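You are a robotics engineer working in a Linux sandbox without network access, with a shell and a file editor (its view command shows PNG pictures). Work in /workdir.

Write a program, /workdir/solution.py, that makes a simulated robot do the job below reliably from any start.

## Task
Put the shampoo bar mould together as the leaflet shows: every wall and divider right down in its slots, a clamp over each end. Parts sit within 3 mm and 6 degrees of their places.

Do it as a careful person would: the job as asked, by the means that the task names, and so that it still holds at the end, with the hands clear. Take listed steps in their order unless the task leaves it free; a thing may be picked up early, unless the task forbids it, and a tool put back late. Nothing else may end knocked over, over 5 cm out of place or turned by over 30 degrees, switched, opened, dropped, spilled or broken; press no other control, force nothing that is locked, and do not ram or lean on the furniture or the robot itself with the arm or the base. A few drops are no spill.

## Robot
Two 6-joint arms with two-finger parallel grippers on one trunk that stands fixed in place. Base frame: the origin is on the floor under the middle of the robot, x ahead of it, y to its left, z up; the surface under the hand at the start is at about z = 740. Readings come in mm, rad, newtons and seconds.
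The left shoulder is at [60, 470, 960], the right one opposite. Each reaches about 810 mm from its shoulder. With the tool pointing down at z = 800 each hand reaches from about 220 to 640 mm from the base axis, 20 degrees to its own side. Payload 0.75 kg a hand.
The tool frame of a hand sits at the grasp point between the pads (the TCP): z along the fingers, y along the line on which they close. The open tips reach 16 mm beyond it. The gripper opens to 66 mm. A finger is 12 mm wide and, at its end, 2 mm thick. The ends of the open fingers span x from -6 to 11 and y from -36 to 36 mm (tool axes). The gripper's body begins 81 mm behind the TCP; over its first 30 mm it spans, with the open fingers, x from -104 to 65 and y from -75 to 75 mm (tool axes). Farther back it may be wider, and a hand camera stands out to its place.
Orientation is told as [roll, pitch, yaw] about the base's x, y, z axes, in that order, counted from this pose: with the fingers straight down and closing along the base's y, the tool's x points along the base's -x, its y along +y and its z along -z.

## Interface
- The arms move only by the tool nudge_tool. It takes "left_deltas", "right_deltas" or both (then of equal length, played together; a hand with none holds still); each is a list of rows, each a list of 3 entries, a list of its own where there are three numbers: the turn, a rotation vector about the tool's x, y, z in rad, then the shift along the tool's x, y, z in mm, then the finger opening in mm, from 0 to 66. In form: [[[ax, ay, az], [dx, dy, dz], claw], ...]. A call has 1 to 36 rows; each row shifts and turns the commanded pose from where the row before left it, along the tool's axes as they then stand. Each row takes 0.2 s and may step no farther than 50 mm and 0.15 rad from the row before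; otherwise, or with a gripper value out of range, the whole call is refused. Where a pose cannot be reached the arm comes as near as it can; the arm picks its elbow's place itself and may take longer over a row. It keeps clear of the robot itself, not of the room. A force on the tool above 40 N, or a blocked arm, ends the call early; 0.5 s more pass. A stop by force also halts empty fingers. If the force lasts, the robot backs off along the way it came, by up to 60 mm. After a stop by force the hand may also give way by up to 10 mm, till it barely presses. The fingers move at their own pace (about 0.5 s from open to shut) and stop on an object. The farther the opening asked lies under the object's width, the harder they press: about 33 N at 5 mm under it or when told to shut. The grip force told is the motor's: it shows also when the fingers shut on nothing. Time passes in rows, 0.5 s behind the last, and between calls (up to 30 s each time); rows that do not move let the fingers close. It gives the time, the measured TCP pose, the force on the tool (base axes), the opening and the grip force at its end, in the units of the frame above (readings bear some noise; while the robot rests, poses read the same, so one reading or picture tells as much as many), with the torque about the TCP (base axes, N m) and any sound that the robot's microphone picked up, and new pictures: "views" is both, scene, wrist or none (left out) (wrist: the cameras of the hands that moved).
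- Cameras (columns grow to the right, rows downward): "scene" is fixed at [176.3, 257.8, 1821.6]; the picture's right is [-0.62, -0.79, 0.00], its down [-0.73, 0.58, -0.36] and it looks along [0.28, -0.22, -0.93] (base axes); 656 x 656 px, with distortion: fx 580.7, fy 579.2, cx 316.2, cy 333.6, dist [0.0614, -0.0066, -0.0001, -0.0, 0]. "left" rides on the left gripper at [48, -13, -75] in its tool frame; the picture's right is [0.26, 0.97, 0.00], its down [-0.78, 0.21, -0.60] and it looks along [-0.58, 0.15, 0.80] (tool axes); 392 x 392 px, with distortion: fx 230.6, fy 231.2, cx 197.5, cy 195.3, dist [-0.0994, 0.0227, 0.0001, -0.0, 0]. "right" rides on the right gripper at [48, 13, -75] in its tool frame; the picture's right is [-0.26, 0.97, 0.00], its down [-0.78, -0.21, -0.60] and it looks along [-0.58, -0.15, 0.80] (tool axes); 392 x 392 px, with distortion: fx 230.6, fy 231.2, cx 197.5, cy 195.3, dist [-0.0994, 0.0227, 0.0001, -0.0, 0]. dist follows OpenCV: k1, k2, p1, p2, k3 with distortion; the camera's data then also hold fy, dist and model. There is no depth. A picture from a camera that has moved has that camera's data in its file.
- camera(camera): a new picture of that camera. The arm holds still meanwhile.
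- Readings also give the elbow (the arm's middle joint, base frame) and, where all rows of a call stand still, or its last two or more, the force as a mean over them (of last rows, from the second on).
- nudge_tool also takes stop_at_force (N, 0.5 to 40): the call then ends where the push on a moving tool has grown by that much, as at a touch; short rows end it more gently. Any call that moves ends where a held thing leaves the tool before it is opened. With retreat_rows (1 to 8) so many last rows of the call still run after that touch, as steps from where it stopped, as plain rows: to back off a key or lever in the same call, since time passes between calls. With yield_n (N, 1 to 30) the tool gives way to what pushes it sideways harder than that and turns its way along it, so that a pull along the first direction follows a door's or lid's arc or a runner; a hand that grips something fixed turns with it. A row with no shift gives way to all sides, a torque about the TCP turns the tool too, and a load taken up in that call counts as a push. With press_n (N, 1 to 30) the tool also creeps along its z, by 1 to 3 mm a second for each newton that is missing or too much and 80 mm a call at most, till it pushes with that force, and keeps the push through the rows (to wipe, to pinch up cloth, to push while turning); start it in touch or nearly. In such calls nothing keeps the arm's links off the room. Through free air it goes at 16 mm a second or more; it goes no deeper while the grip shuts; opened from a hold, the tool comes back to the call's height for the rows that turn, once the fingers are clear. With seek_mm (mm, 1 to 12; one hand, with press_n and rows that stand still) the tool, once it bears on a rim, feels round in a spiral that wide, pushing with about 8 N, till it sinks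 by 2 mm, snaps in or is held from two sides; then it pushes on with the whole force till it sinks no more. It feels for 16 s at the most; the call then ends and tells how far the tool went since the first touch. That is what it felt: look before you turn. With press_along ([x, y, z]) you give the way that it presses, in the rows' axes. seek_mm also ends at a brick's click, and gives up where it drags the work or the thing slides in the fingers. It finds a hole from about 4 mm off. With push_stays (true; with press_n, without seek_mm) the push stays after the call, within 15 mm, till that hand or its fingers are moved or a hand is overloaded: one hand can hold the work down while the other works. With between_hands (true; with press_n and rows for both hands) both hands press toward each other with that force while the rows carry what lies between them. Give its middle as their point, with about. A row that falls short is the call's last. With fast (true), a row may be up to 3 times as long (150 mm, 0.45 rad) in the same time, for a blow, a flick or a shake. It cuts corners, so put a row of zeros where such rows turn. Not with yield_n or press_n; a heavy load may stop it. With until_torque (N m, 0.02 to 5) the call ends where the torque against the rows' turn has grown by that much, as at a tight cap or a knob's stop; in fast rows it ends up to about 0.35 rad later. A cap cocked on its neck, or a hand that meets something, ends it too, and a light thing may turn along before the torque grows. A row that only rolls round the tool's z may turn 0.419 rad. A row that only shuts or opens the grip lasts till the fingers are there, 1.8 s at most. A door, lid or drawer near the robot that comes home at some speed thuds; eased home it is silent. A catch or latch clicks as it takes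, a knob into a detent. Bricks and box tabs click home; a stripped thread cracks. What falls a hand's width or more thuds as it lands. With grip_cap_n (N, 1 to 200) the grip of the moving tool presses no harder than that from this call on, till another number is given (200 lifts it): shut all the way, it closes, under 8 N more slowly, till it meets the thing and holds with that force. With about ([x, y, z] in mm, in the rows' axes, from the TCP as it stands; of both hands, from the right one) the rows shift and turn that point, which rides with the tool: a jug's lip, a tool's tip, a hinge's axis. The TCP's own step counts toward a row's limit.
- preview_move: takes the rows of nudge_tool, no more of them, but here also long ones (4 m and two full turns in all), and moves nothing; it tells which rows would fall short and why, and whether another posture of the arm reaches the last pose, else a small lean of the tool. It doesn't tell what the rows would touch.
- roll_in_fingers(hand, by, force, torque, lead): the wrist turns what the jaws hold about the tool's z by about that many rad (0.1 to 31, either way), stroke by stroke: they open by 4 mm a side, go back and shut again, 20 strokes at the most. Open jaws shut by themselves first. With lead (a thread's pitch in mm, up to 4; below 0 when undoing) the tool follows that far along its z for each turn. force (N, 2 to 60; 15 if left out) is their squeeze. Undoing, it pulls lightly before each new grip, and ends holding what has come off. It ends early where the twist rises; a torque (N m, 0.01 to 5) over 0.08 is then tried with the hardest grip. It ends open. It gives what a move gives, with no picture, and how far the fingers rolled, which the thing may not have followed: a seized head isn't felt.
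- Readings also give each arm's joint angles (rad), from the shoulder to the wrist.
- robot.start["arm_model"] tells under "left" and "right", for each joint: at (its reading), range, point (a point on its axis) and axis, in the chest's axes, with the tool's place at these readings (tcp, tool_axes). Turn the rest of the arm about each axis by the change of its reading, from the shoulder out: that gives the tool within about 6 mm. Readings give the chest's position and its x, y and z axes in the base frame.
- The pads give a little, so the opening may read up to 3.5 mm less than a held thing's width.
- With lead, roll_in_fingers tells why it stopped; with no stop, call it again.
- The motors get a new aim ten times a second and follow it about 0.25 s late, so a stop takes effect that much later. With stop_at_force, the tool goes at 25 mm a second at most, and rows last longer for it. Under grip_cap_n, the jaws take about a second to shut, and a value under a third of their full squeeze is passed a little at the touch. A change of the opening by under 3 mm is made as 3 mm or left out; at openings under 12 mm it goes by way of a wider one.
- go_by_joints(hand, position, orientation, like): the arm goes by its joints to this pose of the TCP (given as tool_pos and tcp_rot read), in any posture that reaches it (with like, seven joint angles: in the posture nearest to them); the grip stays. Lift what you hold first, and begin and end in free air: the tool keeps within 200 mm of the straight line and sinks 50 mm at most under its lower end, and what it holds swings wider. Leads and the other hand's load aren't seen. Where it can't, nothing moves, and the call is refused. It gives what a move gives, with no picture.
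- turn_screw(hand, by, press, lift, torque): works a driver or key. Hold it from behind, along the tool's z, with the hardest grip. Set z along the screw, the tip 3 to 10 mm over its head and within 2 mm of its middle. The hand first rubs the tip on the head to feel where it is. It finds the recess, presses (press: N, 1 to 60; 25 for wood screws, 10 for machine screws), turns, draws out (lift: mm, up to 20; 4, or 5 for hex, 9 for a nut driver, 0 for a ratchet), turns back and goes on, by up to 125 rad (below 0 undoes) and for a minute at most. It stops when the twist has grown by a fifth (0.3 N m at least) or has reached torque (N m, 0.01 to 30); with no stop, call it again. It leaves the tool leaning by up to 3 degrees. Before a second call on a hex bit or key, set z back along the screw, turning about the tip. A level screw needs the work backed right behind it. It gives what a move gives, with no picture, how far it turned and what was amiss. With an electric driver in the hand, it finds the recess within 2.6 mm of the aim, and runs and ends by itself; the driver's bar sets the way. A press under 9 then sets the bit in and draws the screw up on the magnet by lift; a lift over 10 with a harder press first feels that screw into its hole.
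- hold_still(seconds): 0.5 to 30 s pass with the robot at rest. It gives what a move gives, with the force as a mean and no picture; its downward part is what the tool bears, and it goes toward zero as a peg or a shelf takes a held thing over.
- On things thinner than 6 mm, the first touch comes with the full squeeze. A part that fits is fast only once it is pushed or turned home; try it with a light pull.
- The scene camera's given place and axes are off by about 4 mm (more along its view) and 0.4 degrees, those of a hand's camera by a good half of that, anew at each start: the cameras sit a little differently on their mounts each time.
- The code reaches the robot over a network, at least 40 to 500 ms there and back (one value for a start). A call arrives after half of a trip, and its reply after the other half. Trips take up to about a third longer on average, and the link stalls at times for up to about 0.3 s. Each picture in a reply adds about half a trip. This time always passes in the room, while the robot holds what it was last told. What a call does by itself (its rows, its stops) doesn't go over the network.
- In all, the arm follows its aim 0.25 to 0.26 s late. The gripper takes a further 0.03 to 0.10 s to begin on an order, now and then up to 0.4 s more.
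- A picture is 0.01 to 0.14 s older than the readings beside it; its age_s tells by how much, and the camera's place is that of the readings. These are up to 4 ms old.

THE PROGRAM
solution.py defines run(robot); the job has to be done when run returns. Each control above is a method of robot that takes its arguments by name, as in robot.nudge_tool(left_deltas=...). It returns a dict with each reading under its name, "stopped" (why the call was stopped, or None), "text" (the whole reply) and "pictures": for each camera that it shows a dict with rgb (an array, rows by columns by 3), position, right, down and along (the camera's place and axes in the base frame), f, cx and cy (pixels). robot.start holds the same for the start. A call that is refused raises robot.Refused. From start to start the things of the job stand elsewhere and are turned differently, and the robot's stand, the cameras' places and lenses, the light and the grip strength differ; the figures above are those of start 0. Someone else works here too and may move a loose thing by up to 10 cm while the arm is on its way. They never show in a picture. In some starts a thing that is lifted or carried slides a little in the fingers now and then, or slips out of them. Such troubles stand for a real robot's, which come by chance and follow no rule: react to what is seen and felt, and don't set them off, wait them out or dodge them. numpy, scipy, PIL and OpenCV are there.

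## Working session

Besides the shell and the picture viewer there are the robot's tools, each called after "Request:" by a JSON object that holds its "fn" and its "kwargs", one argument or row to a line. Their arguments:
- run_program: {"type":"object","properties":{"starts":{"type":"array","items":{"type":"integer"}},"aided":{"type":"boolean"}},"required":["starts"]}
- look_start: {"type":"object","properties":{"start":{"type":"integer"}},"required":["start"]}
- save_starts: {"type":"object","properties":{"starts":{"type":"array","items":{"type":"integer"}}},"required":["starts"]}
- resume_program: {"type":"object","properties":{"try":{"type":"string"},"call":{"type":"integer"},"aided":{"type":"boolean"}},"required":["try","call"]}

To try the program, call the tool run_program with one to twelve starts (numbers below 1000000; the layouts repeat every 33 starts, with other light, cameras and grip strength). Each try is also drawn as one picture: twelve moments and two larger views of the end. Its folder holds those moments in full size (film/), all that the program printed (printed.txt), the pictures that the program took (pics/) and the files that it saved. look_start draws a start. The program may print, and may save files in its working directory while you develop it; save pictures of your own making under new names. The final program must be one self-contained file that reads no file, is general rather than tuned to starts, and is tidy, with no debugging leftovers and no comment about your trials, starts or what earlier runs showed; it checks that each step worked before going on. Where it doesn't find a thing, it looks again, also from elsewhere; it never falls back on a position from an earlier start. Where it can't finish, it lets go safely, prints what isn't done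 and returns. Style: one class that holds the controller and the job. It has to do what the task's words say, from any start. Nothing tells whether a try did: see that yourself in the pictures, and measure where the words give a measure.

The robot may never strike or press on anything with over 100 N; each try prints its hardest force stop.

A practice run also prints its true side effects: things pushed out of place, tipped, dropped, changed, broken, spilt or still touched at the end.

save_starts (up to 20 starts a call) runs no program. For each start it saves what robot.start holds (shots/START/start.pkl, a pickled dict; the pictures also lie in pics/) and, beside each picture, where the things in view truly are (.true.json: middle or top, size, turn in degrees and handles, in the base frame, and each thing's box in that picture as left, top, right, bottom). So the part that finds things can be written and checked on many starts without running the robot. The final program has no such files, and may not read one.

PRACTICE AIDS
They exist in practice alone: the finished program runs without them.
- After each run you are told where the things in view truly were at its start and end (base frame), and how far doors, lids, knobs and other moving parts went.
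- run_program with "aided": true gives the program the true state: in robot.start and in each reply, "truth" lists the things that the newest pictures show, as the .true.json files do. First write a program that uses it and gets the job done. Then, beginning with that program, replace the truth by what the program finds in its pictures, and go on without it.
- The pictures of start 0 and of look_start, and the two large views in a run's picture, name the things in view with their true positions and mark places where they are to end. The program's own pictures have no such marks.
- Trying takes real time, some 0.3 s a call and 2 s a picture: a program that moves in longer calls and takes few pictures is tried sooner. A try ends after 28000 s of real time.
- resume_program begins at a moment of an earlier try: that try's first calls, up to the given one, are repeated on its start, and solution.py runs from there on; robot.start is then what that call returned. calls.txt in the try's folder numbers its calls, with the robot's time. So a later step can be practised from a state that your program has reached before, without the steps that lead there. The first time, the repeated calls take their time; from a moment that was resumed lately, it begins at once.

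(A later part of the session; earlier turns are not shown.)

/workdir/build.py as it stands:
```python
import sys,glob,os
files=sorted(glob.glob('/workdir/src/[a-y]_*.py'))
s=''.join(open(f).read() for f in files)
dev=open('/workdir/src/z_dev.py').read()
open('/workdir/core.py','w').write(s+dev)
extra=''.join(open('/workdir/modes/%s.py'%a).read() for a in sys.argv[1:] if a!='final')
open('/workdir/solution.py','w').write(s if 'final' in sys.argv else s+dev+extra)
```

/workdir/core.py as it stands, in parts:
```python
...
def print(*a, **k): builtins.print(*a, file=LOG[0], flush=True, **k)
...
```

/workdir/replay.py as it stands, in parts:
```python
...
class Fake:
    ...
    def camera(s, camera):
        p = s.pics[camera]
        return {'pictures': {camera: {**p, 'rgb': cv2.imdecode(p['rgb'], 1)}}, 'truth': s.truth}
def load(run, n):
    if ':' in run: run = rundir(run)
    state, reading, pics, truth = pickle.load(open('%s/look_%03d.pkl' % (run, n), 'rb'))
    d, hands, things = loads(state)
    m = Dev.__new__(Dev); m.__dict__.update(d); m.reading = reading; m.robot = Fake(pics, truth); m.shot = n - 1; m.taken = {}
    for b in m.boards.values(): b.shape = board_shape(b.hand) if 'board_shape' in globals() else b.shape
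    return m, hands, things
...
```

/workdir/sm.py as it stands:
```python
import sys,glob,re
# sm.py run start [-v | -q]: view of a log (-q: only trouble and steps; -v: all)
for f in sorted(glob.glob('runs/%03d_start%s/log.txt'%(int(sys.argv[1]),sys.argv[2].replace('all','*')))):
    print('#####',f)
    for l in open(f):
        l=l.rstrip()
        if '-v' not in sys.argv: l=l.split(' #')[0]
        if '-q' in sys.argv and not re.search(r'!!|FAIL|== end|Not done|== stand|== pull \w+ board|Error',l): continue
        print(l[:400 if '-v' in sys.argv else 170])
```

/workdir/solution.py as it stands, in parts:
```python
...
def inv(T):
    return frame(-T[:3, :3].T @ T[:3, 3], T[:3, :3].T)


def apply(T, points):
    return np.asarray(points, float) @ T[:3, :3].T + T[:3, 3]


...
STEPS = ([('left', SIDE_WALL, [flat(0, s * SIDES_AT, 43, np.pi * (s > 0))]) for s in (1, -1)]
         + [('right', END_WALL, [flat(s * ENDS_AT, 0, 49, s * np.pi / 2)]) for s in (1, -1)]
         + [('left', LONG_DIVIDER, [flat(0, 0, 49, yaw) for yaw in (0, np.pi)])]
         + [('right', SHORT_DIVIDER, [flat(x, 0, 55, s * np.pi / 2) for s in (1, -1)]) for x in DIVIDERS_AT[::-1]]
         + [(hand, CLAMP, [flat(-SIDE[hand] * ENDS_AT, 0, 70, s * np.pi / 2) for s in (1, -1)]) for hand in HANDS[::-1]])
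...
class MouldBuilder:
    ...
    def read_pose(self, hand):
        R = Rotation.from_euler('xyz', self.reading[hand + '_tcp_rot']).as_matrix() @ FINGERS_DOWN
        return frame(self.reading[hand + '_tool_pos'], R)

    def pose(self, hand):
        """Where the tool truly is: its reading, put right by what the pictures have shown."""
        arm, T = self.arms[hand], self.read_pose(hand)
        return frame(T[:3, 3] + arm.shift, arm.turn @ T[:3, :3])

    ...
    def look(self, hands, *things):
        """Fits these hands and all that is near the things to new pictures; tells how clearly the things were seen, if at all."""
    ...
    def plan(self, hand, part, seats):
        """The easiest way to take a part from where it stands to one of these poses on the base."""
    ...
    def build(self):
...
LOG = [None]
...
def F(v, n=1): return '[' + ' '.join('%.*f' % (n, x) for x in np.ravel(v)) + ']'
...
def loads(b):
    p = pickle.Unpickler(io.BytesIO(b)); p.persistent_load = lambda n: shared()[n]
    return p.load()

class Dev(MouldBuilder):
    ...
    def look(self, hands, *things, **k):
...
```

Request:
{"fn": "run_program", "kwargs": {
  "starts": [190,177,178,180,182,185,187,189,191,193,195,197],
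  "aided": true
}}

```text
start 190: the program ran to its end; ended at 3336 s after 1043 calls; force stops 1, the hardest at 43 N; side effects: none; picture: runs/047_start190/film.png
truly, at the start (base frame, mm): mould base middle [492.0, -56.0, 752.0], turned 9.0 degrees; mould side middle [507.0, 275.0, 780.0], turned -94.0 degrees; mould end middle [655.0, -263.0, 774.0], turned -90.0 degrees; mould clamp middle [440.0, -353.0, 774.0], turned -80.0 degrees; mould side middle [572.0, 270.0, 780.0], turned -94.0 degrees; mould end middle [655.0, -407.0, 774.0], turned -90.0 degrees; mould clamp middle [434.0, 344.0, 767.0], turned -133.0 degrees; long divider middle [642.0, 265.0, 774.0], turned -94.0 degrees; short divider middle [520.0, -263.0, 780.0], turned -90.0 degrees; short divider middle [520.0, -407.0, 780.0], turned -90.0 degrees; short divider middle [585.0, -263.0, 780.0], turned -90.0 degrees; short divider middle [585.0, -407.0, 780.0], turned -90.0 degrees; parts board middle [555.0, -335.0, 759.0], turned -90.0 degrees; parts board middle [542.0, 273.0, 759.0], turned -94.0 degrees
truly, at the end (base frame, mm): mould base middle [353.0, 3.0, 752.0], turned -47.0 degrees; mould side middle [394.0, 41.0, 783.0], turned 133.0 degrees; mould end middle [283.0, 81.0, 789.0], turned -137.0 degrees; mould clamp middle [424.0, -75.0, 810.0], turned -138.0 degrees; mould side middle [312.0, -35.0, 783.0], turned -47.0 degrees; mould end middle [425.0, -74.0, 789.0], turned 43.0 degrees; mould clamp middle [443.0, 347.0, 767.0], turned -154.0 degrees; long divider middle [354.0, 4.0, 789.0], turned -47.0 degrees; short divider middle [394.0, -41.0, 795.0], turned 43.0 degrees; short divider middle [367.0, -11.0, 795.0], turned 43.0 degrees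; short divider middle [340.0, 18.0, 795.0], turned -137.0 degrees; short divider middle [313.0, 48.0, 795.0], turned 43.0 degrees

start 177: the program ran to its end; ended at 723 s after 491 calls; force stops 0; side effects: none; picture: runs/047_start177/film.png
truly, at the start (base frame, mm): mould base middle [504.0, 15.0, 752.0], turned -150.0 degrees; mould side middle [514.0, 327.0, 780.0], turned -87.0 degrees; mould end middle [648.0, -211.0, 774.0], turned -88.0 degrees; mould clamp middle [371.0, -342.0, 767.0], turned -163.0 degrees; mould side middle [579.0, 330.0, 780.0], turned -87.0 degrees; mould end middle [652.0, -355.0, 774.0], turned -88.0 degrees; mould clamp middle [430.0, 407.0, 767.0], turned -97.0 degrees; long divider middle [649.0, 333.0, 774.0], turned -87.0 degrees; short divider middle [513.0, -215.0, 780.0], turned -88.0 degrees; short divider middle [517.0, -359.0, 780.0], turned -88.0 degrees; short divider middle [578.0, -213.0, 780.0], turned -88.0 degrees; short divider middle [582.0, -357.0, 780.0], turned -88.0 degrees; parts board middle [550.0, -286.0, 759.0], turned -88.0 degrees
truly, at the end (base frame, mm): mould base middle [359.0, 37.0, 752.0], turned 129.0 degrees; mould side middle [403.0, 73.0, 783.0], turned 129.0 degrees; mould end middle [294.0, 119.0, 789.0], turned -141.0 degrees; mould clamp middle [425.0, -44.0, 810.0], turned -141.0 degrees; mould side middle [315.0, 2.0, 783.0], turned -51.0 degrees; mould end middle [426.0, -44.0, 789.0], turned 39.0 degrees; mould clamp middle [293.0, 119.0, 810.0], turned -141.0 degrees; long divider middle [360.0, 38.0, 789.0], turned -51.0 degrees; short divider middle [397.0, -9.0, 795.0], turned 39.0 degrees; short divider middle [372.0, 22.0, 795.0], turned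 39.0 degrees; short divider middle [347.0, 53.0, 795.0], turned -141.0 degrees; short divider middle [322.0, 85.0, 795.0], turned 39.0 degrees

start 178: the program ran to its end; ended at 792 s after 481 calls; force stops 0; side effects: none; picture: runs/047_start178/film.png
truly, at the start (base frame, mm): mould base middle [539.0, 14.0, 752.0], turned 10.0 degrees; mould side middle [495.0, 290.0, 780.0], turned -88.0 degrees; mould end middle [657.0, -265.0, 774.0], turned -93.0 degrees; mould clamp middle [430.0, -352.0, 772.0], turned -27.0 degrees; mould side middle [560.0, 293.0, 780.0], turned -88.0 degrees; mould end middle [650.0, -409.0, 774.0], turned -93.0 degrees; mould clamp middle [359.0, 279.0, 763.0], turned -83.0 degrees; long divider middle [629.0, 296.0, 774.0], turned -88.0 degrees; short divider middle [522.0, -258.0, 780.0], turned -93.0 degrees; short divider middle [515.0, -402.0, 780.0], turned -93.0 degrees; short divider middle [587.0, -262.0, 780.0], turned -93.0 degrees; short divider middle [580.0, -405.0, 780.0], turned -93.0 degrees; parts board middle [554.0, -332.0, 759.0], turned -93.0 degrees; parts board middle [530.0, 292.0, 759.0], turned -88.0 degrees
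truly, at the end (base frame, mm): mould base middle [372.0, -5.0, 752.0], turned -47.0 degrees; mould side middle [413.0, 32.0, 783.0], turned 133.0 degrees; mould end middle [301.0, 71.0, 789.0], turned -137.0 degrees; mould clamp middle [443.0, -83.0, 810.0], turned -138.0 degrees; mould side middle [331.0, -44.0, 783.0], turned -47.0 degrees; mould end middle [443.0, -83.0, 789.0], turned 43.0 degrees; mould clamp middle [301.0, 71.0, 810.0], turned -137.0 degrees; long divider middle [372.0, -6.0, 789.0], turned -47.0 degrees; short divider middle [413.0, -50.0, 795.0], turned 43.0 degrees; short divider middle [385.0, -21.0, 795.0], turned 43.0 degrees; short divider middle [358.0, 8.0, 795.0], turned -137.0 degrees; short divider middle [331.0, 38.0, 795.0], turned 43.0 degrees

start 180: the program ran to its end; ended at 743 s after 467 calls; force stops 0; side effects: none; picture: runs/047_start180/film.png
truly, at the start (base frame, mm): mould base middle [493.0, 61.0, 752.0], turned 150.0 degrees; mould side middle [520.0, 375.0, 780.0], turned -90.0 degrees; mould end middle [655.0, -163.0, 774.0], turned -90.0 degrees; mould clamp middle [381.0, -282.0, 767.0], turned 35.0 degrees; mould side middle [585.0, 375.0, 780.0], turned -90.0 degrees; mould end middle [655.0, -307.0, 774.0], turned -90.0 degrees; mould clamp middle [394.0, 442.0, 763.0], turned 85.0 degrees; long divider middle [655.0, 375.0, 774.0], turned -90.0 degrees; short divider middle [520.0, -163.0, 780.0], turned -90.0 degrees; short divider middle [520.0, -307.0, 780.0], turned -90.0 degrees; short divider middle [585.0, -163.0, 780.0], turned -90.0 degrees; short divider middle [585.0, -307.0, 780.0], turned -90.0 degrees; parts board middle [555.0, -235.0, 759.0], turned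 -90.0 degrees; parts board middle [555.0, 375.0, 759.0], turned -90.0 degrees; teal t-shirt middle [556.0, -518.0, 776.0], its own corners (two of the hem, then the upper outer ends) [[569.0, -600.0, 746.0], [552.0, -531.0, 745.0], [660.0, -471.0, 745.0], [481.0, -575.0, 745.0]], the middle of its top edge [581.0, -440.0, 750.0], 19% lying open
truly, at the end (base frame, mm): mould base middle [341.0, 49.0, 752.0], turned 131.0 degrees; mould side middle [383.0, 86.0, 783.0], turned 131.0 degrees; mould end middle [272.0, 128.0, 789.0], turned -139.0 degrees; mould clamp middle [410.0, -29.0, 810.0], turned 42.0 degrees; mould side middle [299.0, 12.0, 783.0], turned -49.0 degrees; mould end middle [411.0, -29.0, 789.0], turned 41.0 degrees; mould clamp middle [272.0, 127.0, 810.0], turned 41.0 degrees; long divider middle [342.0, 49.0, 789.0], turned -48.0 degrees; short divider middle [381.0, 4.0, 795.0], turned -139.0 degrees; short divider middle [355.0, 34.0, 795.0], turned 41.0 degrees; short divider middle [328.0, 64.0, 795.0], turned -139.0 degrees; short divider middle [302.0, 94.0, 795.0], turned 41.0 degrees

start 182: the program ran to its end; ended at 747 s after 468 calls; force stops 0; side effects: none; picture: runs/047_start182/film.png
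truly, at the start (base frame, mm): mould base middle [554.0, -28.0, 752.0], turned -96.0 degrees; mould side middle [514.0, 290.0, 780.0], turned -95.0 degrees; mould end middle [655.0, -263.0, 774.0], turned -90.0 degrees; mould clamp middle [397.0, -319.0, 767.0], turned -131.0 degrees; mould side middle [579.0, 285.0, 780.0], turned -95.0 degrees; mould end middle [655.0, -407.0, 774.0], turned -90.0 degrees; mould clamp middle [416.0, 356.0, 771.0], turned -27.0 degrees; long divider middle [649.0, 280.0, 774.0], turned -95.0 degrees; short divider middle [520.0, -263.0, 780.0], turned -90.0 degrees; short divider middle [520.0, -407.0, 780.0], turned -90.0 degrees; short divider middle [585.0, -263.0, 780.0], turned -90.0 degrees; short divider middle [585.0, -407.0, 780.0], turned -90.0 degrees; parts board middle [549.0, 288.0, 759.0], turned -95.0 degrees; parts board middle [555.0, -335.0, 759.0], turned -90.0 degrees
truly, at the end (base frame, mm): mould base middle [351.0, -2.0, 752.0], turned -47.0 degrees; mould side middle [392.0, 36.0, 783.0], turned 133.0 degrees; mould end middle [280.0, 75.0, 789.0], turned -137.0 degrees; mould clamp middle [422.0, -78.0, 810.0], turned -137.0 degrees; mould side middle [310.0, -40.0, 783.0], turned -47.0 degrees; mould end middle [423.0, -78.0, 789.0], turned 43.0 degrees; mould clamp middle [279.0, 75.0, 810.0], turned -137.0 degrees; long divider middle [351.0, -2.0, 789.0], turned -47.0 degrees; short divider middle [392.0, -45.0, 795.0], turned 43.0 degrees; short divider middle [365.0, -16.0, 795.0], turned 43.0 degrees; short divider middle [337.0, 13.0, 795.0], turned -137.0 degrees; short divider middle [310.0, 43.0, 795.0], turned 43.0 degrees

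start 185: the program ran to its end; ended at 843 s after 498 calls; force stops 0; side effects: none; picture: runs/047_start185/film.png
truly, at the start (base frame, mm): mould base middle [509.0, 35.0, 752.0], turned 158.0 degrees; mould side middle [509.0, 346.0, 780.0], turned -92.0 degrees; mould end middle [647.0, -185.0, 774.0], turned -88.0 degrees; mould clamp middle [401.0, -234.0, 767.0], turned 105.0 degrees; mould side middle [574.0, 344.0, 780.0], turned -92.0 degrees; mould end middle [652.0, -329.0, 774.0], turned -88.0 degrees; mould clamp middle [432.0, 372.0, 774.0], turned -49.0 degrees; long divider middle [644.0, 342.0, 774.0], turned -92.0 degrees; short divider middle [512.0, -189.0, 780.0], turned -88.0 degrees; short divider middle [517.0, -333.0, 780.0], turned -88.0 degrees; short divider middle [577.0, -187.0, 780.0], turned -88.0 degrees; short divider middle [582.0, -331.0, 780.0], turned -88.0 degrees; parts board middle [550.0, -260.0, 759.0], turned -88.0 degrees; parts board middle [544.0, 345.0, 759.0], turned -92.0 degrees; teal t-shirt middle [556.0, -518.0, 776.0], its own corners (two of the hem, then the upper outer ends) [[569.0, -600.0, 746.0], [552.0, -531.0, 745.0], [660.0, -471.0, 745.0], [481.0, -575.0, 745.0]], the middle of its top edge [581.0, -440.0, 750.0], 19% lying open; laundry tub middle [565.0, -526.0, 782.0], turned -90.0 degrees
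truly, at the end (base frame, mm): mould base middle [387.0, 35.0, 752.0], turned 140.0 degrees; mould side middle [423.0, 78.0, 783.0], turned 140.0 degrees; mould end middle [306.0, 102.0, 789.0], turned -130.0 degrees; mould clamp middle [468.0, -33.0, 810.0], turned 50.0 degrees; mould side middle [351.0, -8.0, 783.0], turned -40.0 degrees; mould end middle [467.0, -33.0, 789.0], turned 50.0 degrees; mould clamp middle [308.0, 101.0, 810.0], turned -130.0 degrees; long divider middle [386.0, 35.0, 789.0], turned -40.0 degrees; short divider middle [433.0, -4.0, 795.0], turned 50.0 degrees; short divider middle [402.0, 21.0, 795.0], turned 50.0 degrees; short divider middle [371.0, 47.0, 795.0], turned -130.0 degrees; short divider middle [340.0, 73.0, 795.0], turned 50.0 degrees

start 187: the program ran to its end; ended at 906 s after 480 calls; force stops 0; side effects: none; picture: runs/047_start187/film.png
truly, at the start (base frame, mm): mould base middle [522.0, -19.0, 752.0], turned -76.0 degrees; mould side middle [498.0, 302.0, 780.0], turned -89.0 degrees; mould end middle [655.0, -263.0, 774.0], turned -90.0 degrees; mould clamp middle [393.0, -307.0, 763.0], turned 83.0 degrees; mould side middle [563.0, 303.0, 780.0], turned -89.0 degrees; mould end middle [655.0, -407.0, 774.0], turned -90.0 degrees; mould clamp middle [390.0, 374.0, 767.0], turned 34.0 degrees; long divider middle [633.0, 305.0, 774.0], turned -89.0 degrees; short divider middle [520.0, -263.0, 780.0], turned -90.0 degrees; short divider middle [520.0, -407.0, 780.0], turned -90.0 degrees; short divider middle [585.0, -263.0, 780.0], turned -90.0 degrees; short divider middle [585.0, -407.0, 780.0], turned -90.0 degrees; parts board middle [555.0, -335.0, 759.0], turned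 -90.0 degrees
truly, at the end (base frame, mm): mould base middle [340.0, -23.0, 752.0], turned -55.0 degrees; mould side middle [386.0, 9.0, 783.0], turned 125.0 degrees; mould end middle [401.0, -109.0, 789.0], turned 35.0 degrees; mould clamp middle [400.0, -109.0, 810.0], turned 35.0 degrees; mould side middle [294.0, -55.0, 783.0], turned -55.0 degrees; mould end middle [280.0, 63.0, 789.0], turned -145.0 degrees; mould clamp middle [280.0, 63.0, 810.0], turned -145.0 degrees; long divider middle [341.0, -23.0, 789.0], turned -55.0 degrees; short divider middle [375.0, -72.0, 795.0], turned 35.0 degrees; short divider middle [352.0, -39.0, 795.0], turned 35.0 degrees; short divider middle [329.0, -7.0, 795.0], turned -145.0 degrees; short divider middle [306.0, 26.0, 795.0], turned 35.0 degrees

start 189: the program ran to its end; ended at 906 s after 466 calls; force stops 0; side effects: none; picture: runs/047_start189/film.png
truly, at the start (base frame, mm): mould base middle [563.0, 68.0, 752.0], turned -84.0 degrees; mould side middle [520.0, 375.0, 780.0], turned -90.0 degrees; mould end middle [649.0, -175.0, 774.0], turned -90.0 degrees; mould clamp middle [420.0, -208.0, 771.0], turned 37.0 degrees; mould side middle [585.0, 375.0, 780.0], turned -90.0 degrees; mould end middle [647.0, -319.0, 774.0], turned -90.0 degrees; mould clamp middle [427.0, 450.0, 767.0], turned -113.0 degrees; long divider middle [655.0, 375.0, 774.0], turned -90.0 degrees; short divider middle [514.0, -173.0, 780.0], turned -90.0 degrees; short divider middle [512.0, -317.0, 780.0], turned -90.0 degrees; short divider middle [579.0, -174.0, 780.0], turned -90.0 degrees; short divider middle [577.0, -318.0, 780.0], turned -90.0 degrees; parts board middle [548.0, -246.0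, 759.0], turned -90.0 degrees; parts board middle [555.0, 375.0, 759.0], turned -90.0 degrees
truly, at the end (base frame, mm): mould base middle [414.0, 59.0, 752.0], turned -62.0 degrees; mould side middle [463.0, 85.0, 783.0], turned 118.0 degrees; mould end middle [365.0, 152.0, 789.0], turned -152.0 degrees; mould clamp middle [463.0, -33.0, 810.0], turned 28.0 degrees; mould side middle [364.0, 33.0, 783.0], turned -62.0 degrees; mould clamp middle [365.0, 150.0, 810.0], turned -153.0 degrees; long divider middle [414.0, 59.0, 789.0], turned -62.0 degrees; short divider middle [443.0, 6.0, 795.0], turned 28.0 degrees; short divider middle [424.0, 41.0, 795.0], turned 28.0 degrees; short divider middle [405.0, 77.0, 795.0], turned -152.0 degrees; short divider middle [386.0, 112.0, 795.0], turned 28.0 degrees

start 191: the program ran to its end; ended at 757 s after 465 calls; force stops 0; side effects: none; picture: runs/047_start191/film.png
truly, at the start (base frame, mm): mould base middle [517.0, 31.0, 752.0], turned -7.0 degrees; mould side middle [515.0, 370.0, 780.0], turned -86.0 degrees; mould end middle [659.0, -177.0, 774.0], turned -90.0 degrees; mould clamp middle [364.0, -214.0, 763.0], turned -64.0 degrees; mould side middle [580.0, 375.0, 780.0], turned -86.0 degrees; mould end middle [660.0, -321.0, 774.0], turned -90.0 degrees; mould clamp middle [365.0, 415.0, 763.0], turned -89.0 degrees; long divider middle [650.0, 379.0, 774.0], turned -86.0 degrees; short divider middle [524.0, -178.0, 780.0], turned -90.0 degrees; short divider middle [525.0, -322.0, 780.0], turned -90.0 degrees; short divider middle [589.0, -177.0, 780.0], turned -90.0 degrees; short divider middle [590.0, -321.0, 780.0], turned -90.0 degrees; parts board middle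 [550.0, 373.0, 759.0], turned -86.0 degrees
truly, at the end (base frame, mm): mould base middle [372.0, 59.0, 752.0], turned -49.0 degrees; mould side middle [414.0, 96.0, 783.0], turned 131.0 degrees; mould end middle [303.0, 139.0, 789.0], turned -139.0 degrees; mould clamp middle [440.0, -19.0, 810.0], turned -139.0 degrees; mould side middle [329.0, 23.0, 783.0], turned -49.0 degrees; mould end middle [441.0, -19.0, 789.0], turned 41.0 degrees; mould clamp middle [302.0, 139.0, 810.0], turned -138.0 degrees; long divider middle [371.0, 61.0, 789.0], turned -49.0 degrees; short divider middle [411.0, 15.0, 795.0], turned 41.0 degrees; short divider middle [385.0, 45.0, 795.0], turned 41.0 degrees; short divider middle [358.0, 75.0, 795.0], turned -139.0 degrees; short divider middle [332.0, 105.0, 795.0], turned 41.0 degrees

start 193: the program ran to its end; ended at 794 s after 535 calls; force stops 0; side effects: none; picture: runs/047_start193/film.png
truly, at the start (base frame, mm): mould base middle [565.0, 70.0, 752.0], turned -90.0 degrees; mould side middle [514.0, 374.0, 780.0], turned -90.0 degrees; mould end middle [655.0, -163.0, 774.0], turned -90.0 degrees; mould clamp middle [414.0, -269.0, 771.0], turned -5.0 degrees; mould side middle [579.0, 375.0, 780.0], turned -90.0 degrees; mould end middle [655.0, -307.0, 774.0], turned -90.0 degrees; mould clamp middle [418.0, 418.0, 772.0], turned 88.0 degrees; long divider middle [649.0, 375.0, 774.0], turned -90.0 degrees; short divider middle [520.0, -163.0, 780.0], turned -90.0 degrees; short divider middle [520.0, -307.0, 780.0], turned -90.0 degrees; short divider middle [585.0, -163.0, 780.0], turned -90.0 degrees; short divider middle [585.0, -307.0, 780.0], turned -90.0 degrees; parts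 board middle [555.0, -235.0, 759.0], turned -90.0 degrees; parts board middle [549.0, 374.0, 759.0], turned -90.0 degrees; teal t-shirt middle [556.0, -518.0, 776.0], its own corners (two of the hem, then the upper outer ends) [[570.0, -600.0, 746.0], [552.0, -531.0, 745.0], [660.0, -471.0, 745.0], [481.0, -575.0, 745.0]], the middle of its top edge [581.0, -440.0, 750.0], 19% lying open
truly, at the end (base frame, mm): mould base middle [327.0, 60.0, 752.0], turned -57.0 degrees; mould side middle [374.0, 91.0, 783.0], turned 123.0 degrees; mould end middle [270.0, 149.0, 789.0], turned -147.0 degrees; mould clamp middle [384.0, -27.0, 810.0], turned -147.0 degrees; mould side middle [280.0, 31.0, 783.0], turned -57.0 degrees; mould end middle [384.0, -28.0, 789.0], turned 33.0 degrees; mould clamp middle [270.0, 148.0, 810.0], turned 33.0 degrees; long divider middle [327.0, 62.0, 789.0], turned -57.0 degrees; short divider middle [359.0, 11.0, 795.0], turned -147.0 degrees; short divider middle [337.0, 44.0, 795.0], turned 33.0 degrees; short divider middle [316.0, 78.0, 795.0], turned -147.0 degrees; short divider middle [294.0, 111.0, 795.0], turned 33.0 degrees

start 195: the program ran to its end; ended at 744 s after 434 calls; force stops 0; side effects: none; picture: runs/047_start195/film.png
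truly, at the start (base frame, mm): mould base middle [503.0, -24.0, 752.0], turned 162.0 degrees; mould side middle [509.0, 265.0, 780.0], turned -96.0 degrees; mould end middle [651.0, -269.0, 774.0], turned -90.0 degrees; mould clamp middle [426.0, -379.0, 772.0], turned -34.0 degrees; mould side middle [574.0, 259.0, 780.0], turned -96.0 degrees; mould end middle [650.0, -413.0, 774.0], turned -90.0 degrees; mould clamp middle [416.0, 354.0, 767.0], turned -10.0 degrees; long divider middle [644.0, 252.0, 774.0], turned -96.0 degrees; short divider middle [516.0, -268.0, 780.0], turned -90.0 degrees; short divider middle [515.0, -412.0, 780.0], turned -90.0 degrees; short divider middle [581.0, -268.0, 780.0], turned -90.0 degrees; short divider middle [580.0, -412.0, 780.0], turned -90.0 degrees; parts board middle [550.0, -340.0, 759.0], turned -90.0 degrees; parts board middle [544.0, 262.0, 759.0], turned -96.0 degrees; teal t-shirt middle [556.0, -618.0, 776.0], its own corners (two of the hem, then the upper outer ends) [[569.0, -700.0, 746.0], [552.0, -631.0, 745.0], [660.0, -571.0, 745.0], [481.0, -675.0, 745.0]], the middle of its top edge [581.0, -540.0, 750.0], 19% lying open
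truly, at the end (base frame, mm): mould base middle [351.0, -1.0, 752.0], turned 132.0 degrees; mould side middle [393.0, 37.0, 783.0], turned 132.0 degrees; mould end middle [281.0, 78.0, 789.0], turned -138.0 degrees; mould clamp middle [421.0, -80.0, 810.0], turned -139.0 degrees; mould side middle [309.0, -38.0, 783.0], turned -48.0 degrees; mould end middle [421.0, -79.0, 789.0], turned 42.0 degrees; mould clamp middle [281.0, 77.0, 810.0], turned -138.0 degrees; long divider middle [351.0, 0.0, 789.0], turned -48.0 degrees; short divider middle [391.0, -45.0, 795.0], turned 42.0 degrees; short divider middle [364.0, -15.0, 795.0], turned 42.0 degrees; short divider middle [338.0, 14.0, 795.0], turned 42.0 degrees; short divider middle [311.0, 44.0, 795.0], turned 42.0 degrees

start 197: the program ran to its end; ended at 882 s after 472 calls; force stops 0; side effects: none; picture: runs/047_start197/film.png
truly, at the start (base frame, mm): mould base middle [523.0, 38.0, 752.0], turned -23.0 degrees; mould side middle [524.0, 340.0, 780.0], turned -91.0 degrees; mould end middle [655.0, -213.0, 774.0], turned -90.0 degrees; mould clamp middle [357.0, -258.0, 763.0], turned -69.0 degrees; mould side middle [589.0, 340.0, 780.0], turned -91.0 degrees; mould end middle [655.0, -357.0, 774.0], turned -90.0 degrees; mould clamp middle [390.0, 336.0, 767.0], turned -141.0 degrees; long divider middle [659.0, 339.0, 774.0], turned -91.0 degrees; short divider middle [520.0, -213.0, 780.0], turned -90.0 degrees; short divider middle [520.0, -357.0, 780.0], turned -90.0 degrees; short divider middle [585.0, -213.0, 780.0], turned -90.0 degrees; short divider middle [585.0, -357.0, 780.0], turned -90.0 degrees; parts board middle [555.0, -285.0, 759.0], turned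 -90.0 degrees; parts board middle [559.0, 340.0, 759.0], turned -91.0 degrees
truly, at the end (base frame, mm): mould base middle [402.0, 14.0, 752.0], turned -41.0 degrees; mould side middle [439.0, 57.0, 783.0], turned 139.0 degrees; mould end middle [323.0, 85.0, 789.0], turned -131.0 degrees; mould clamp middle [481.0, -54.0, 810.0], turned -132.0 degrees; mould side middle [365.0, -27.0, 783.0], turned -41.0 degrees; mould end middle [482.0, -54.0, 789.0], turned 49.0 degrees; mould clamp middle [322.0, 84.0, 810.0], turned -131.0 degrees; long divider middle [402.0, 16.0, 789.0], turned -41.0 degrees; short divider middle [447.0, -24.0, 795.0], turned 49.0 degrees; short divider middle [417.0, 2.0, 795.0], turned 49.0 degrees; short divider middle [387.0, 29.0, 795.0], turned -131.0 degrees; short divider middle [357.0, 55.0, 795.0], turned 49.0 degrees
```

```bash
cd /workdir && python sm.py 47 190 | awk '/== pick left clamp|== stand up left/{p=1} p' | cut -c1-170 | head -50; python sm.py 47 all -q | awk '/start190/{s=1;next} /#####/{s=0} !s' | grep -v "== end" | cut -c1-150
```

```text
== pick left clamp [437 342 767] t 750.3
    L92 base 0.93 abs [3.3 -0.7] yaw -49 true -47
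    L93 clamp 0.90 abs [5.3 -5.4 1.7] dyaw -2 tilt 4
  !! SETBACK the clamp is not in the fingers t 775.8 L 93 l w 17.0 z 803 r w 65.9 z 959
  !! stop left [443 328 803] t 776.9 ): the force on the tool passed its limit at 43 N  []
    C94 scene base [0.90 0.55] abs [-0.0 -9.7] yaw -48 true -47
    L95 board 0.88 abs [-3.5 -5.9] yaw -96 true -95
    L96 board 0.83 abs [-3.2 -5.9] yaw -96 true -95
    K97 at [448 336] [0.68 0.59] abs [0.2 -9.7 1.6] dyaw 0 tilt 39 up [-0.14 -0.05 0.99] 28s
    L98 board 0.82 abs [-3.1 -5.9] yaw -96 true -95
    L99 board 0.91 abs [-3.1 -5.9] yaw -96 true -95
    K100 at [517 363] [0.67 0.67] abs [1.0 -10.1 -3.6] dyaw 0 tilt 39 up [-0.13 0.01 0.99] 26s
    L101 board 0.82 abs [-3.0 -6.0] yaw -96 true -95
    L102 board 0.85 abs [-3.1 -5.9] yaw -96 true -95
    K103 at [338 339] [0.64 0.61] abs [-7.0 -14.7 5.9] dyaw -11 tilt 39 up [-0.38 0.10 -0.92] 29s
    L104 board 0.93 abs [-3.0 -6.0] yaw -96 true -95
    L105 board 0.93 abs [-2.9 -5.9] yaw -96 true -95
    K106 at [438 239] [0.60 0.59] abs [-0.5 -5.9 -5.6] dyaw -0 tilt 39 up [-0.18 -0.13 0.97] 32s
    L107 board 0.82 abs [-2.9 -6.0] yaw -96 true -95
    L108 board 0.84 abs [-2.9 -5.9] yaw -96 true -95
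    K109 at [438 439] [0.65 0.60] abs [-5.5 3.9 9.8] dyaw -4 tilt 39 up [-0.06 1.00 -0.04] 28s
    L110 board 0.92 abs [-2.9 -6.0] yaw -96 true -95
    L111 board 0.91 abs [-3.0 -5.9] yaw -96 true -95
    K112 at [338 239] [0.67 0.61] abs [-9.7 -10.3 2.3] dyaw -1 tilt 39 up [0.13 0.09 0.99] 33s
    L113 board 0.88 abs [-2.9 -6.0] yaw -96 true -95
    L114 board 0.95 abs [-2.9 -6.0] yaw -96 true -95
    K115 at [338 439] [0.63 0.59] abs [-3.8 -6.9 -1.1] dyaw -0 tilt 39 up [0.07 0.98 0.18] 23s
    L116 board 0.96 abs [-2.9 -6.1] yaw -96 true -95
    L117 board 0.97 abs [-3.0 -6.0] yaw -96 true -95
    K118 at [538 239] [0.65 0.56] abs [20.7 -53.7 -24.6] dyaw 58 tilt 39 up [-0.03 -0.07 1.00] 26s
    L119 board 0.95 abs [-3.0 -6.0] yaw -96 true -95
    L120 board 0.96 abs [-3.0 -6.0] yaw -96 true -95
    K121 at [538 439] [0.56 0.55] abs [186.5 109.2 1.9] dyaw -27 tilt 39 up [-0.05 -0.02 -1.00] 20s
  !! SETBACK the clamp is not to be found t 1108.7 L 121 l w 65.9 z 934 r w 65.9 z 976
    C122 scene base [0.90 0.54] abs [-0.0 -9.7] yaw -48 true -47
    L123 board 0.89 abs [-3.0 -6.0] yaw -96 true -95
    L124 board 0.84 abs [-3.0 -6.0] yaw -96 true -95
    K125 at [448 336] [0.69 0.65] abs [0.6 -10.4 -2.4] dyaw -0 tilt 39 up [0.10 0.03 0.99] 29s
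    L126 board 0.81 abs [-3.0 -6.0] yaw -96 true -95
    L127 board 0.93 abs [-3.0 -6.0] yaw -96 true -95
    K128 at [517 363] [0.71 0.68] abs [-1.1 -9.8 8.7] dyaw -1 tilt 39 up [-0.10 0.09 0.99] 27s
    L129 board 0.83 abs [-3.0 -6.0] yaw -96 true -95
    L130 board 0.87 abs [-3.0 -6.0] yaw -96 true -95
    K131 at [338 339] [0.66 0.64] abs [23.8 -12.8 -19.6] dyaw -2 tilt 39 up [-0.01 -0.05 1.00] 28s
    L132 board 0.93 abs [-3.0 -6.0] yaw -96 true -95
    L133 board 0.88 abs [-3.0 -5.9] yaw -96 true -95
    K134 at [438 239] [0.56 0.54] abs [-0.5 -7.3 3.1] dyaw -0 tilt 39 up [0.02 -0.06 1.00] 33s
    L135 board 0.82 abs [-3.0 -5.9] yaw -96 true -95
    L136 board 0.86 abs [-3.0 -5.9] yaw -96 true -95
    K137 at [438 439] [0.63 0.60] abs [0.0 -12.8 -17.9] dyaw -3 tilt 39 up [-0.03 1.00 0.06] 30s
##### runs/047_start177/log.txt
  !! sits not [-4.9 1.7 3.3 -5.0 -1.3 -0.9]
##### runs/047_start178/log.txt
  !! NOT IN1 end near [-0.9 2.8 50.2] far [-0.9 4.5 50.7] F [2 2 9]
##### runs/047_start180/log.txt
  !! NOT IN1 long near [-2.3 -1.9 49.6] far [-2.3 -2.2 50.3] F [0 -1 10]
##### runs/047_start182/log.txt
##### runs/047_start185/log.txt
##### runs/047_start187/log.txt
  !! NOT IN2 end near [-0.8 -1.7 49.2] far [-0.8 -1.8 50.1] F [1 6 6]
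##### runs/047_start189/log.txt
  !! NOT IN2 end near [-1.2 -0.6 47.6] far [-1.2 -0.5 47.5] F [7 26 -4]
##### runs/047_start191/log.txt
##### runs/047_start193/log.txt
  !! SETBACK the base is not in the fingers t 138.0 L 21 l w 0.0 z 769 r w 66.0 z 972
##### runs/047_start195/log.txt
##### runs/047_start197/log.txt
  !! sits not [-0.1 -3.0 -1.0 -0.1 -3.3 -0.3]
```

```bash
cd /workdir && python replay.py 47:190 93z 93zp 95p 96p 98p 123p >/dev/null; grep -n -A3 "^.*t=77[0-9]" runs/047_start190/calls.txt | head -3; awk '{print}' runs/047_start190/calls.txt | grep -n -E " 7[67][0-9]\.[0-9]" | cut -c1-200 | head -30; python - <<'EOF'
import pickle
for n in (93,95):
    s,r,p,t=pickle.load(open('/workdir/runs/047_start190/look_%03d.pkl'%n,'rb'))
    print(n,[ (x['name'],x['centre'],x['yaw'],x.get('tilt')) for x in t if x['name'] in('mould clamp','parts board')])
EOF
```

```text
410:410 760.0 s nudge_tool
411:411 763.8 s nudge_tool
412:412 764.9 s nudge_tool
413:413 765.2 s camera
414:414 766.1 s camera
415:415 768.1 s nudge_tool
416:416 771.0 s nudge_tool
417:417 772.7 s nudge_tool
418:418 774.4 s nudge_tool
419:419 775.8 s nudge_tool
420:420 776.9 s nudge_tool
93 [('mould clamp', [424.0, -75.0, 810.0], -138.0, 0), ('mould clamp', [434.0, 344.0, 767.0], -132.0, 4), ('parts board', [541.0, 273.0, 759.0], -94.0, 0)]
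95 [('mould clamp', [424.0, -75.0, 810.0], -138.0, 0), ('mould clamp', [443.0, 347.0, 767.0], -154.0, 39), ('parts board', [547.0, 272.0, 759.0], -95.0, 0)]
```

View /workdir/v/m.png

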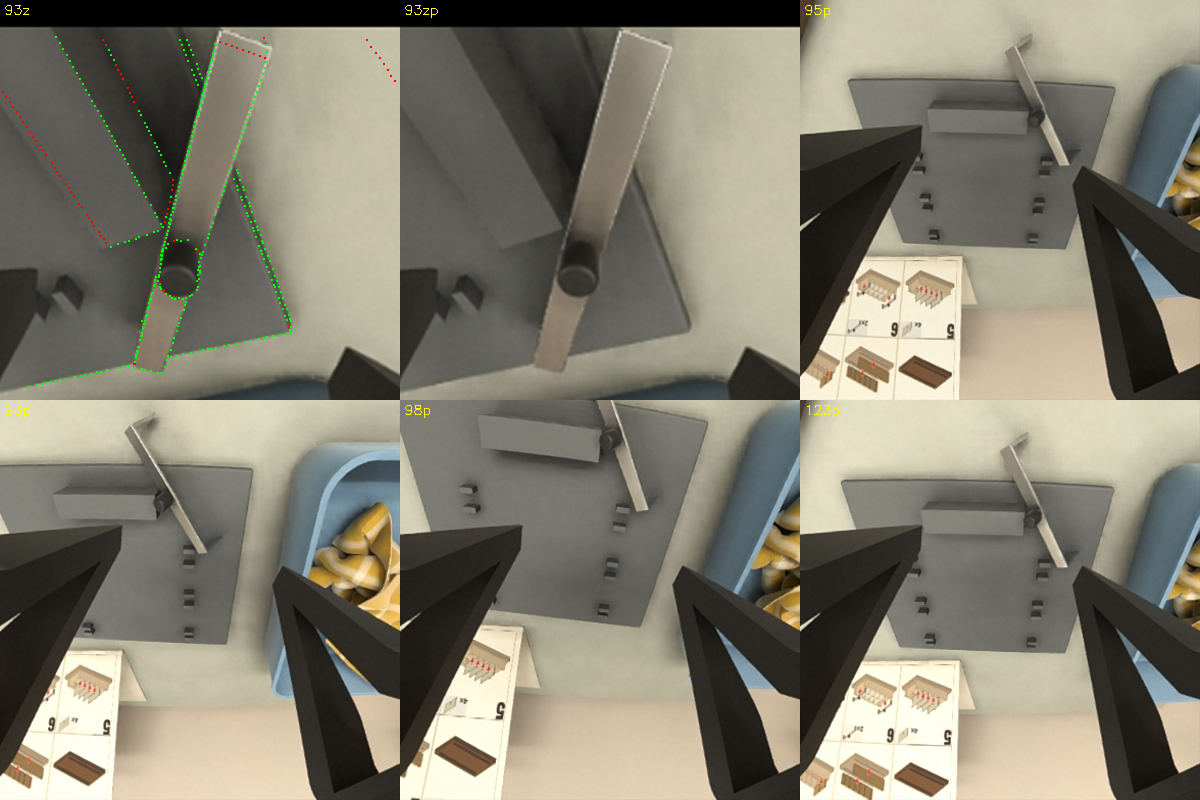

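```bash
cd /workdir && cat > bench.py <<'EOF'
"""bench.py run:start look [mode..]: builds a solution that goes on from a saved look of an earlier Dev try"""
import sys,pickle,base64,subprocess,zlib
run,start=sys.argv[1].split(':')
state=pickle.load(open('runs/%03d_start%s/look_%03d.pkl'%(int(run),start,int(sys.argv[2])),'rb'))[0]
subprocess.run(['python','build.py']+sys.argv[3:])
open('solution.py','a').write('''
def run(robot):
    import base64, zlib
    LOG[0] = open('log.txt', 'w')
    d, hands, things = loads(zlib.decompress(base64.b64decode(%r)))
    m = Dev.__new__(Dev); m.__dict__.update(d); m.robot = robot; m.reading = robot.start
    for p in m.parts:
        for _, _, seats in STEPS:
            for s in seats:
                if p.parent is m.base and p.home is not None and np.allclose(p.home, s): p.home = s
                if p.seat is not None and np.allclose(p.seat, s): p.seat = s
    for a in m.arms.values():
        for _, _, seats in STEPS:
            for s in seats:
                if a.plan is not None and a.plan.seat is not None and np.allclose(a.plan.seat, s): a.plan.seat = s
    m.look(hands, *things)
    m.build()
    print('== end t', m.reading['time_s'], 'fitted', sum(map(m.fitted, m.parts)))
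'''%base64.b64encode(zlib.compress(state)).decode())
EOF
cat > modes/trace.py <<'EOF'

_send, _grasp = Dev.send, Dev.grasp
def send(self, hand, commands):
    ok = _send(self, hand, commands)
    if getattr(self, 'tracing', None) is not None:
        r = self.robot.camera(camera=hand)
        print('      tips in clamp', F(apply(inv(self.tracing) @ self.pose(hand), (0, 0, 16))), 'w %.1f' % self.reading[hand + '_width'], 'F', F(self.reading[hand + '_contact_force'], 0),
              'cmd-read', F((self.arms[hand].command - self.read_pose(hand))[:3, 3], 0), [(t['centre'], t['yaw'], t['tilt']) for t in r['truth'] if t['name'] in ('mould clamp',) and t['centre'][1] > 150])
    return ok
def grasp(self, hand, part, plan, supposed, opening):
    self.tracing = supposed
    print('   grasp opening %.0f' % opening, 'tips', F(apply(plan.grip, (0, 0, 16))), 'lean %.0f' % np.degrees(np.arcsin(plan.grip[2, 0])))
    try: _grasp(self, hand, part, plan, supposed, opening)
    finally: self.tracing = None
Dev.send, Dev.grasp = send, grasp
TRIES = 1
EOF
python bench.py 47:190 93 trace; wc -c solution.py
```

```text
143979 solution.py
```

Request:
{"fn": "resume_program", "kwargs": {
  "try": "047_start190",
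  "call": 413,
  "aided": true
}}

```text
start 190: the program ran to its end; ended at 803 s after 22 calls; force stops 0; side effects: none; picture: runs/048_start190/film.png
truly, at the start (base frame, mm): mould base middle [492.0, -56.0, 752.0], turned 9.0 degrees; mould side middle [507.0, 275.0, 780.0], turned -94.0 degrees; mould end middle [655.0, -263.0, 774.0], turned -90.0 degrees; mould clamp middle [440.0, -353.0, 774.0], turned -80.0 degrees; mould side middle [572.0, 270.0, 780.0], turned -94.0 degrees; mould end middle [655.0, -407.0, 774.0], turned -90.0 degrees; mould clamp middle [434.0, 344.0, 767.0], turned -133.0 degrees; long divider middle [642.0, 265.0, 774.0], turned -94.0 degrees; short divider middle [520.0, -263.0, 780.0], turned -90.0 degrees; short divider middle [520.0, -407.0, 780.0], turned -90.0 degrees; short divider middle [585.0, -263.0, 780.0], turned -90.0 degrees; short divider middle [585.0, -407.0, 780.0], turned -90.0 degrees; parts board middle [555.0, -335.0, 759.0], turned -90.0 degrees; parts board middle [542.0, 273.0, 759.0], turned -94.0 degrees
truly, at the end (base frame, mm): mould base middle [353.0, 3.0, 752.0], turned -47.0 degrees; mould side middle [394.0, 41.0, 783.0], turned 133.0 degrees; mould end middle [283.0, 81.0, 789.0], turned -137.0 degrees; mould clamp middle [424.0, -75.0, 810.0], turned -138.0 degrees; mould side middle [312.0, -35.0, 783.0], turned -47.0 degrees; mould end middle [425.0, -74.0, 789.0], turned 43.0 degrees; mould clamp middle [448.0, 352.0, 756.0], turned -144.0 degrees; long divider middle [354.0, 4.0, 789.0], turned -47.0 degrees; short divider middle [394.0, -41.0, 795.0], turned 43.0 degrees; short divider middle [367.0, -11.0, 795.0], turned 43.0 degrees; short divider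 middle [340.0, 18.0, 795.0], turned -137.0 degrees; short divider middle [313.0, 48.0, 795.0], turned 43.0 degrees
```

```bash
cd /workdir && cut -c1-220 runs/048_start190/log.txt | sed 's/ # .*//' | head -20; grep -n "FINGER_TIP\b" src/*.py | head -3; sed -n '/^def hold/,/^$/p' src/*.py
```

```text
    L94 clamp 0.90 abs [5.3 -5.5 1.8] dyaw -2 tilt 4
== pick left clamp [439 338 769] t 765.2
    L95 clamp 0.91 abs [5.3 -5.5 1.8] dyaw -2 tilt 4
   grasp opening 37 tips [0.0 0.0 8.5] lean -18
      tips in clamp [-9.5 0.5 40.3] w 37.7 F [1 -1 4] cmd-read [2 -1 -1] [([434.0, 344.0, 767.0], -132.0, 4)]
      tips in clamp [-0.4 -8.0 19.4] w 36.6 F [-13 4 21] cmd-read [2 3 -8] [([438.0, 343.0, 767.0], -135.0, 4)]
      tips in clamp [0.2 -8.9 18.9] w 36.3 F [-11 -0 28] cmd-read [-3 8 -15] [([438.0, 343.0, 767.0], -135.0, 4)]
      tips in clamp [0.4 -8.9 18.7] w 36.3 F [-10 1 34] cmd-read [-6 10 -18] [([438.0, 343.0, 767.0], -135.0, 4)]
      tips in clamp [1.3 -13.0 18.8] w 17.0 F [-3 -3 29] cmd-read [-9 12 -19] [([442.0, 346.0, 768.0], -151.0, 37)]
  !! SETBACK the clamp is not in the fingers t 781.5 L 95 l w 17.0 z 802 r w 65.9 z 959
Not done, as the clamp is not in the fingers: clamp
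== end t 802.4 fitted 10
src/b_arm.py:13:FINGER_TIP = 16.0
src/b_arm.py:97:    return frame(tips, (0, -lean, 0)) @ frame(r=FINGERS_DOWN) @ frame((0, 0, -FINGER_TIP))
src/g_job.py:22:        points = points[points[:, 2] > apply(T, (0, 0, FINGER_TIP))[2] + 4]
def hold(tips, lean):
    """The tool's pose with its fingertips at a point, closing along y and leaning toward -x, where its camera is."""
    return frame(tips, (0, -lean, 0)) @ frame(r=FINGERS_DOWN) @ frame((0, 0, -FINGER_TIP))
```

```bash
cd /workdir && ls runs/048_start190 runs/048_start190/film runs/048_start190/pics | head -60; cat runs/048_start190/calls.txt | tail -22 | tr '\n' ';'
```

```text
runs/048_start190:
calls.txt
film
film.png
log.txt
look_094.pkl
look_095.pkl
pics
printed.txt
solution.py

runs/048_start190/film:
00_0s.png
01_32s.png
02_78s.png
03_106s.png
04_135s.png
05_190s.png
06_251s.png
07_349s.png
08_435s.png
09_551s.png
10_758s.png
11_803s.png

runs/048_start190/pics:
462_right.json
462_right.png
463_left.json
463_left.png
466_left.json
466_left.png
468_left.json
468_left.png
470_left.json
470_left.png
472_left.json
472_left.png
474_left.json
474_left.png
476_left.json
476_left.png
414 765.6 s camera;415 768.2 s nudge_tool;416 770.1 s nudge_tool;417 770.4 s camera;418 772.3 s nudge_tool;419 772.6 s camera;420 775.4 s nudge_tool;421 775.7 s camera;422 777.5 s nudge_tool;423 777.8 s camera;424 779.6 s nudge_tool;425 779.9 s camera;426 781.5 s nudge_tool;427 781.9 s camera;428 783.3 s nudge_tool;429 786.9 s nudge_tool;430 788.1 s nudge_tool;431 789.2 s nudge_tool;432 795.9 s nudge_tool;433 797.3 s nudge_tool;434 801.2 s nudge_tool;435 802.4 s nudge_tool;
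```

```bash
cd /workdir && python - <<'EOF'
import cv2,numpy as np
d='runs/048_start190/pics/'
ims=[cv2.resize(cv2.imread(d+'%d_left.png'%n),None,fx=1.3,fy=1.3,interpolation=cv2.INTER_CUBIC) for n in (468,470,476)]
cv2.imwrite('v/m.png',np.hstack(ims))
EOF
```

```text
(no output)
```

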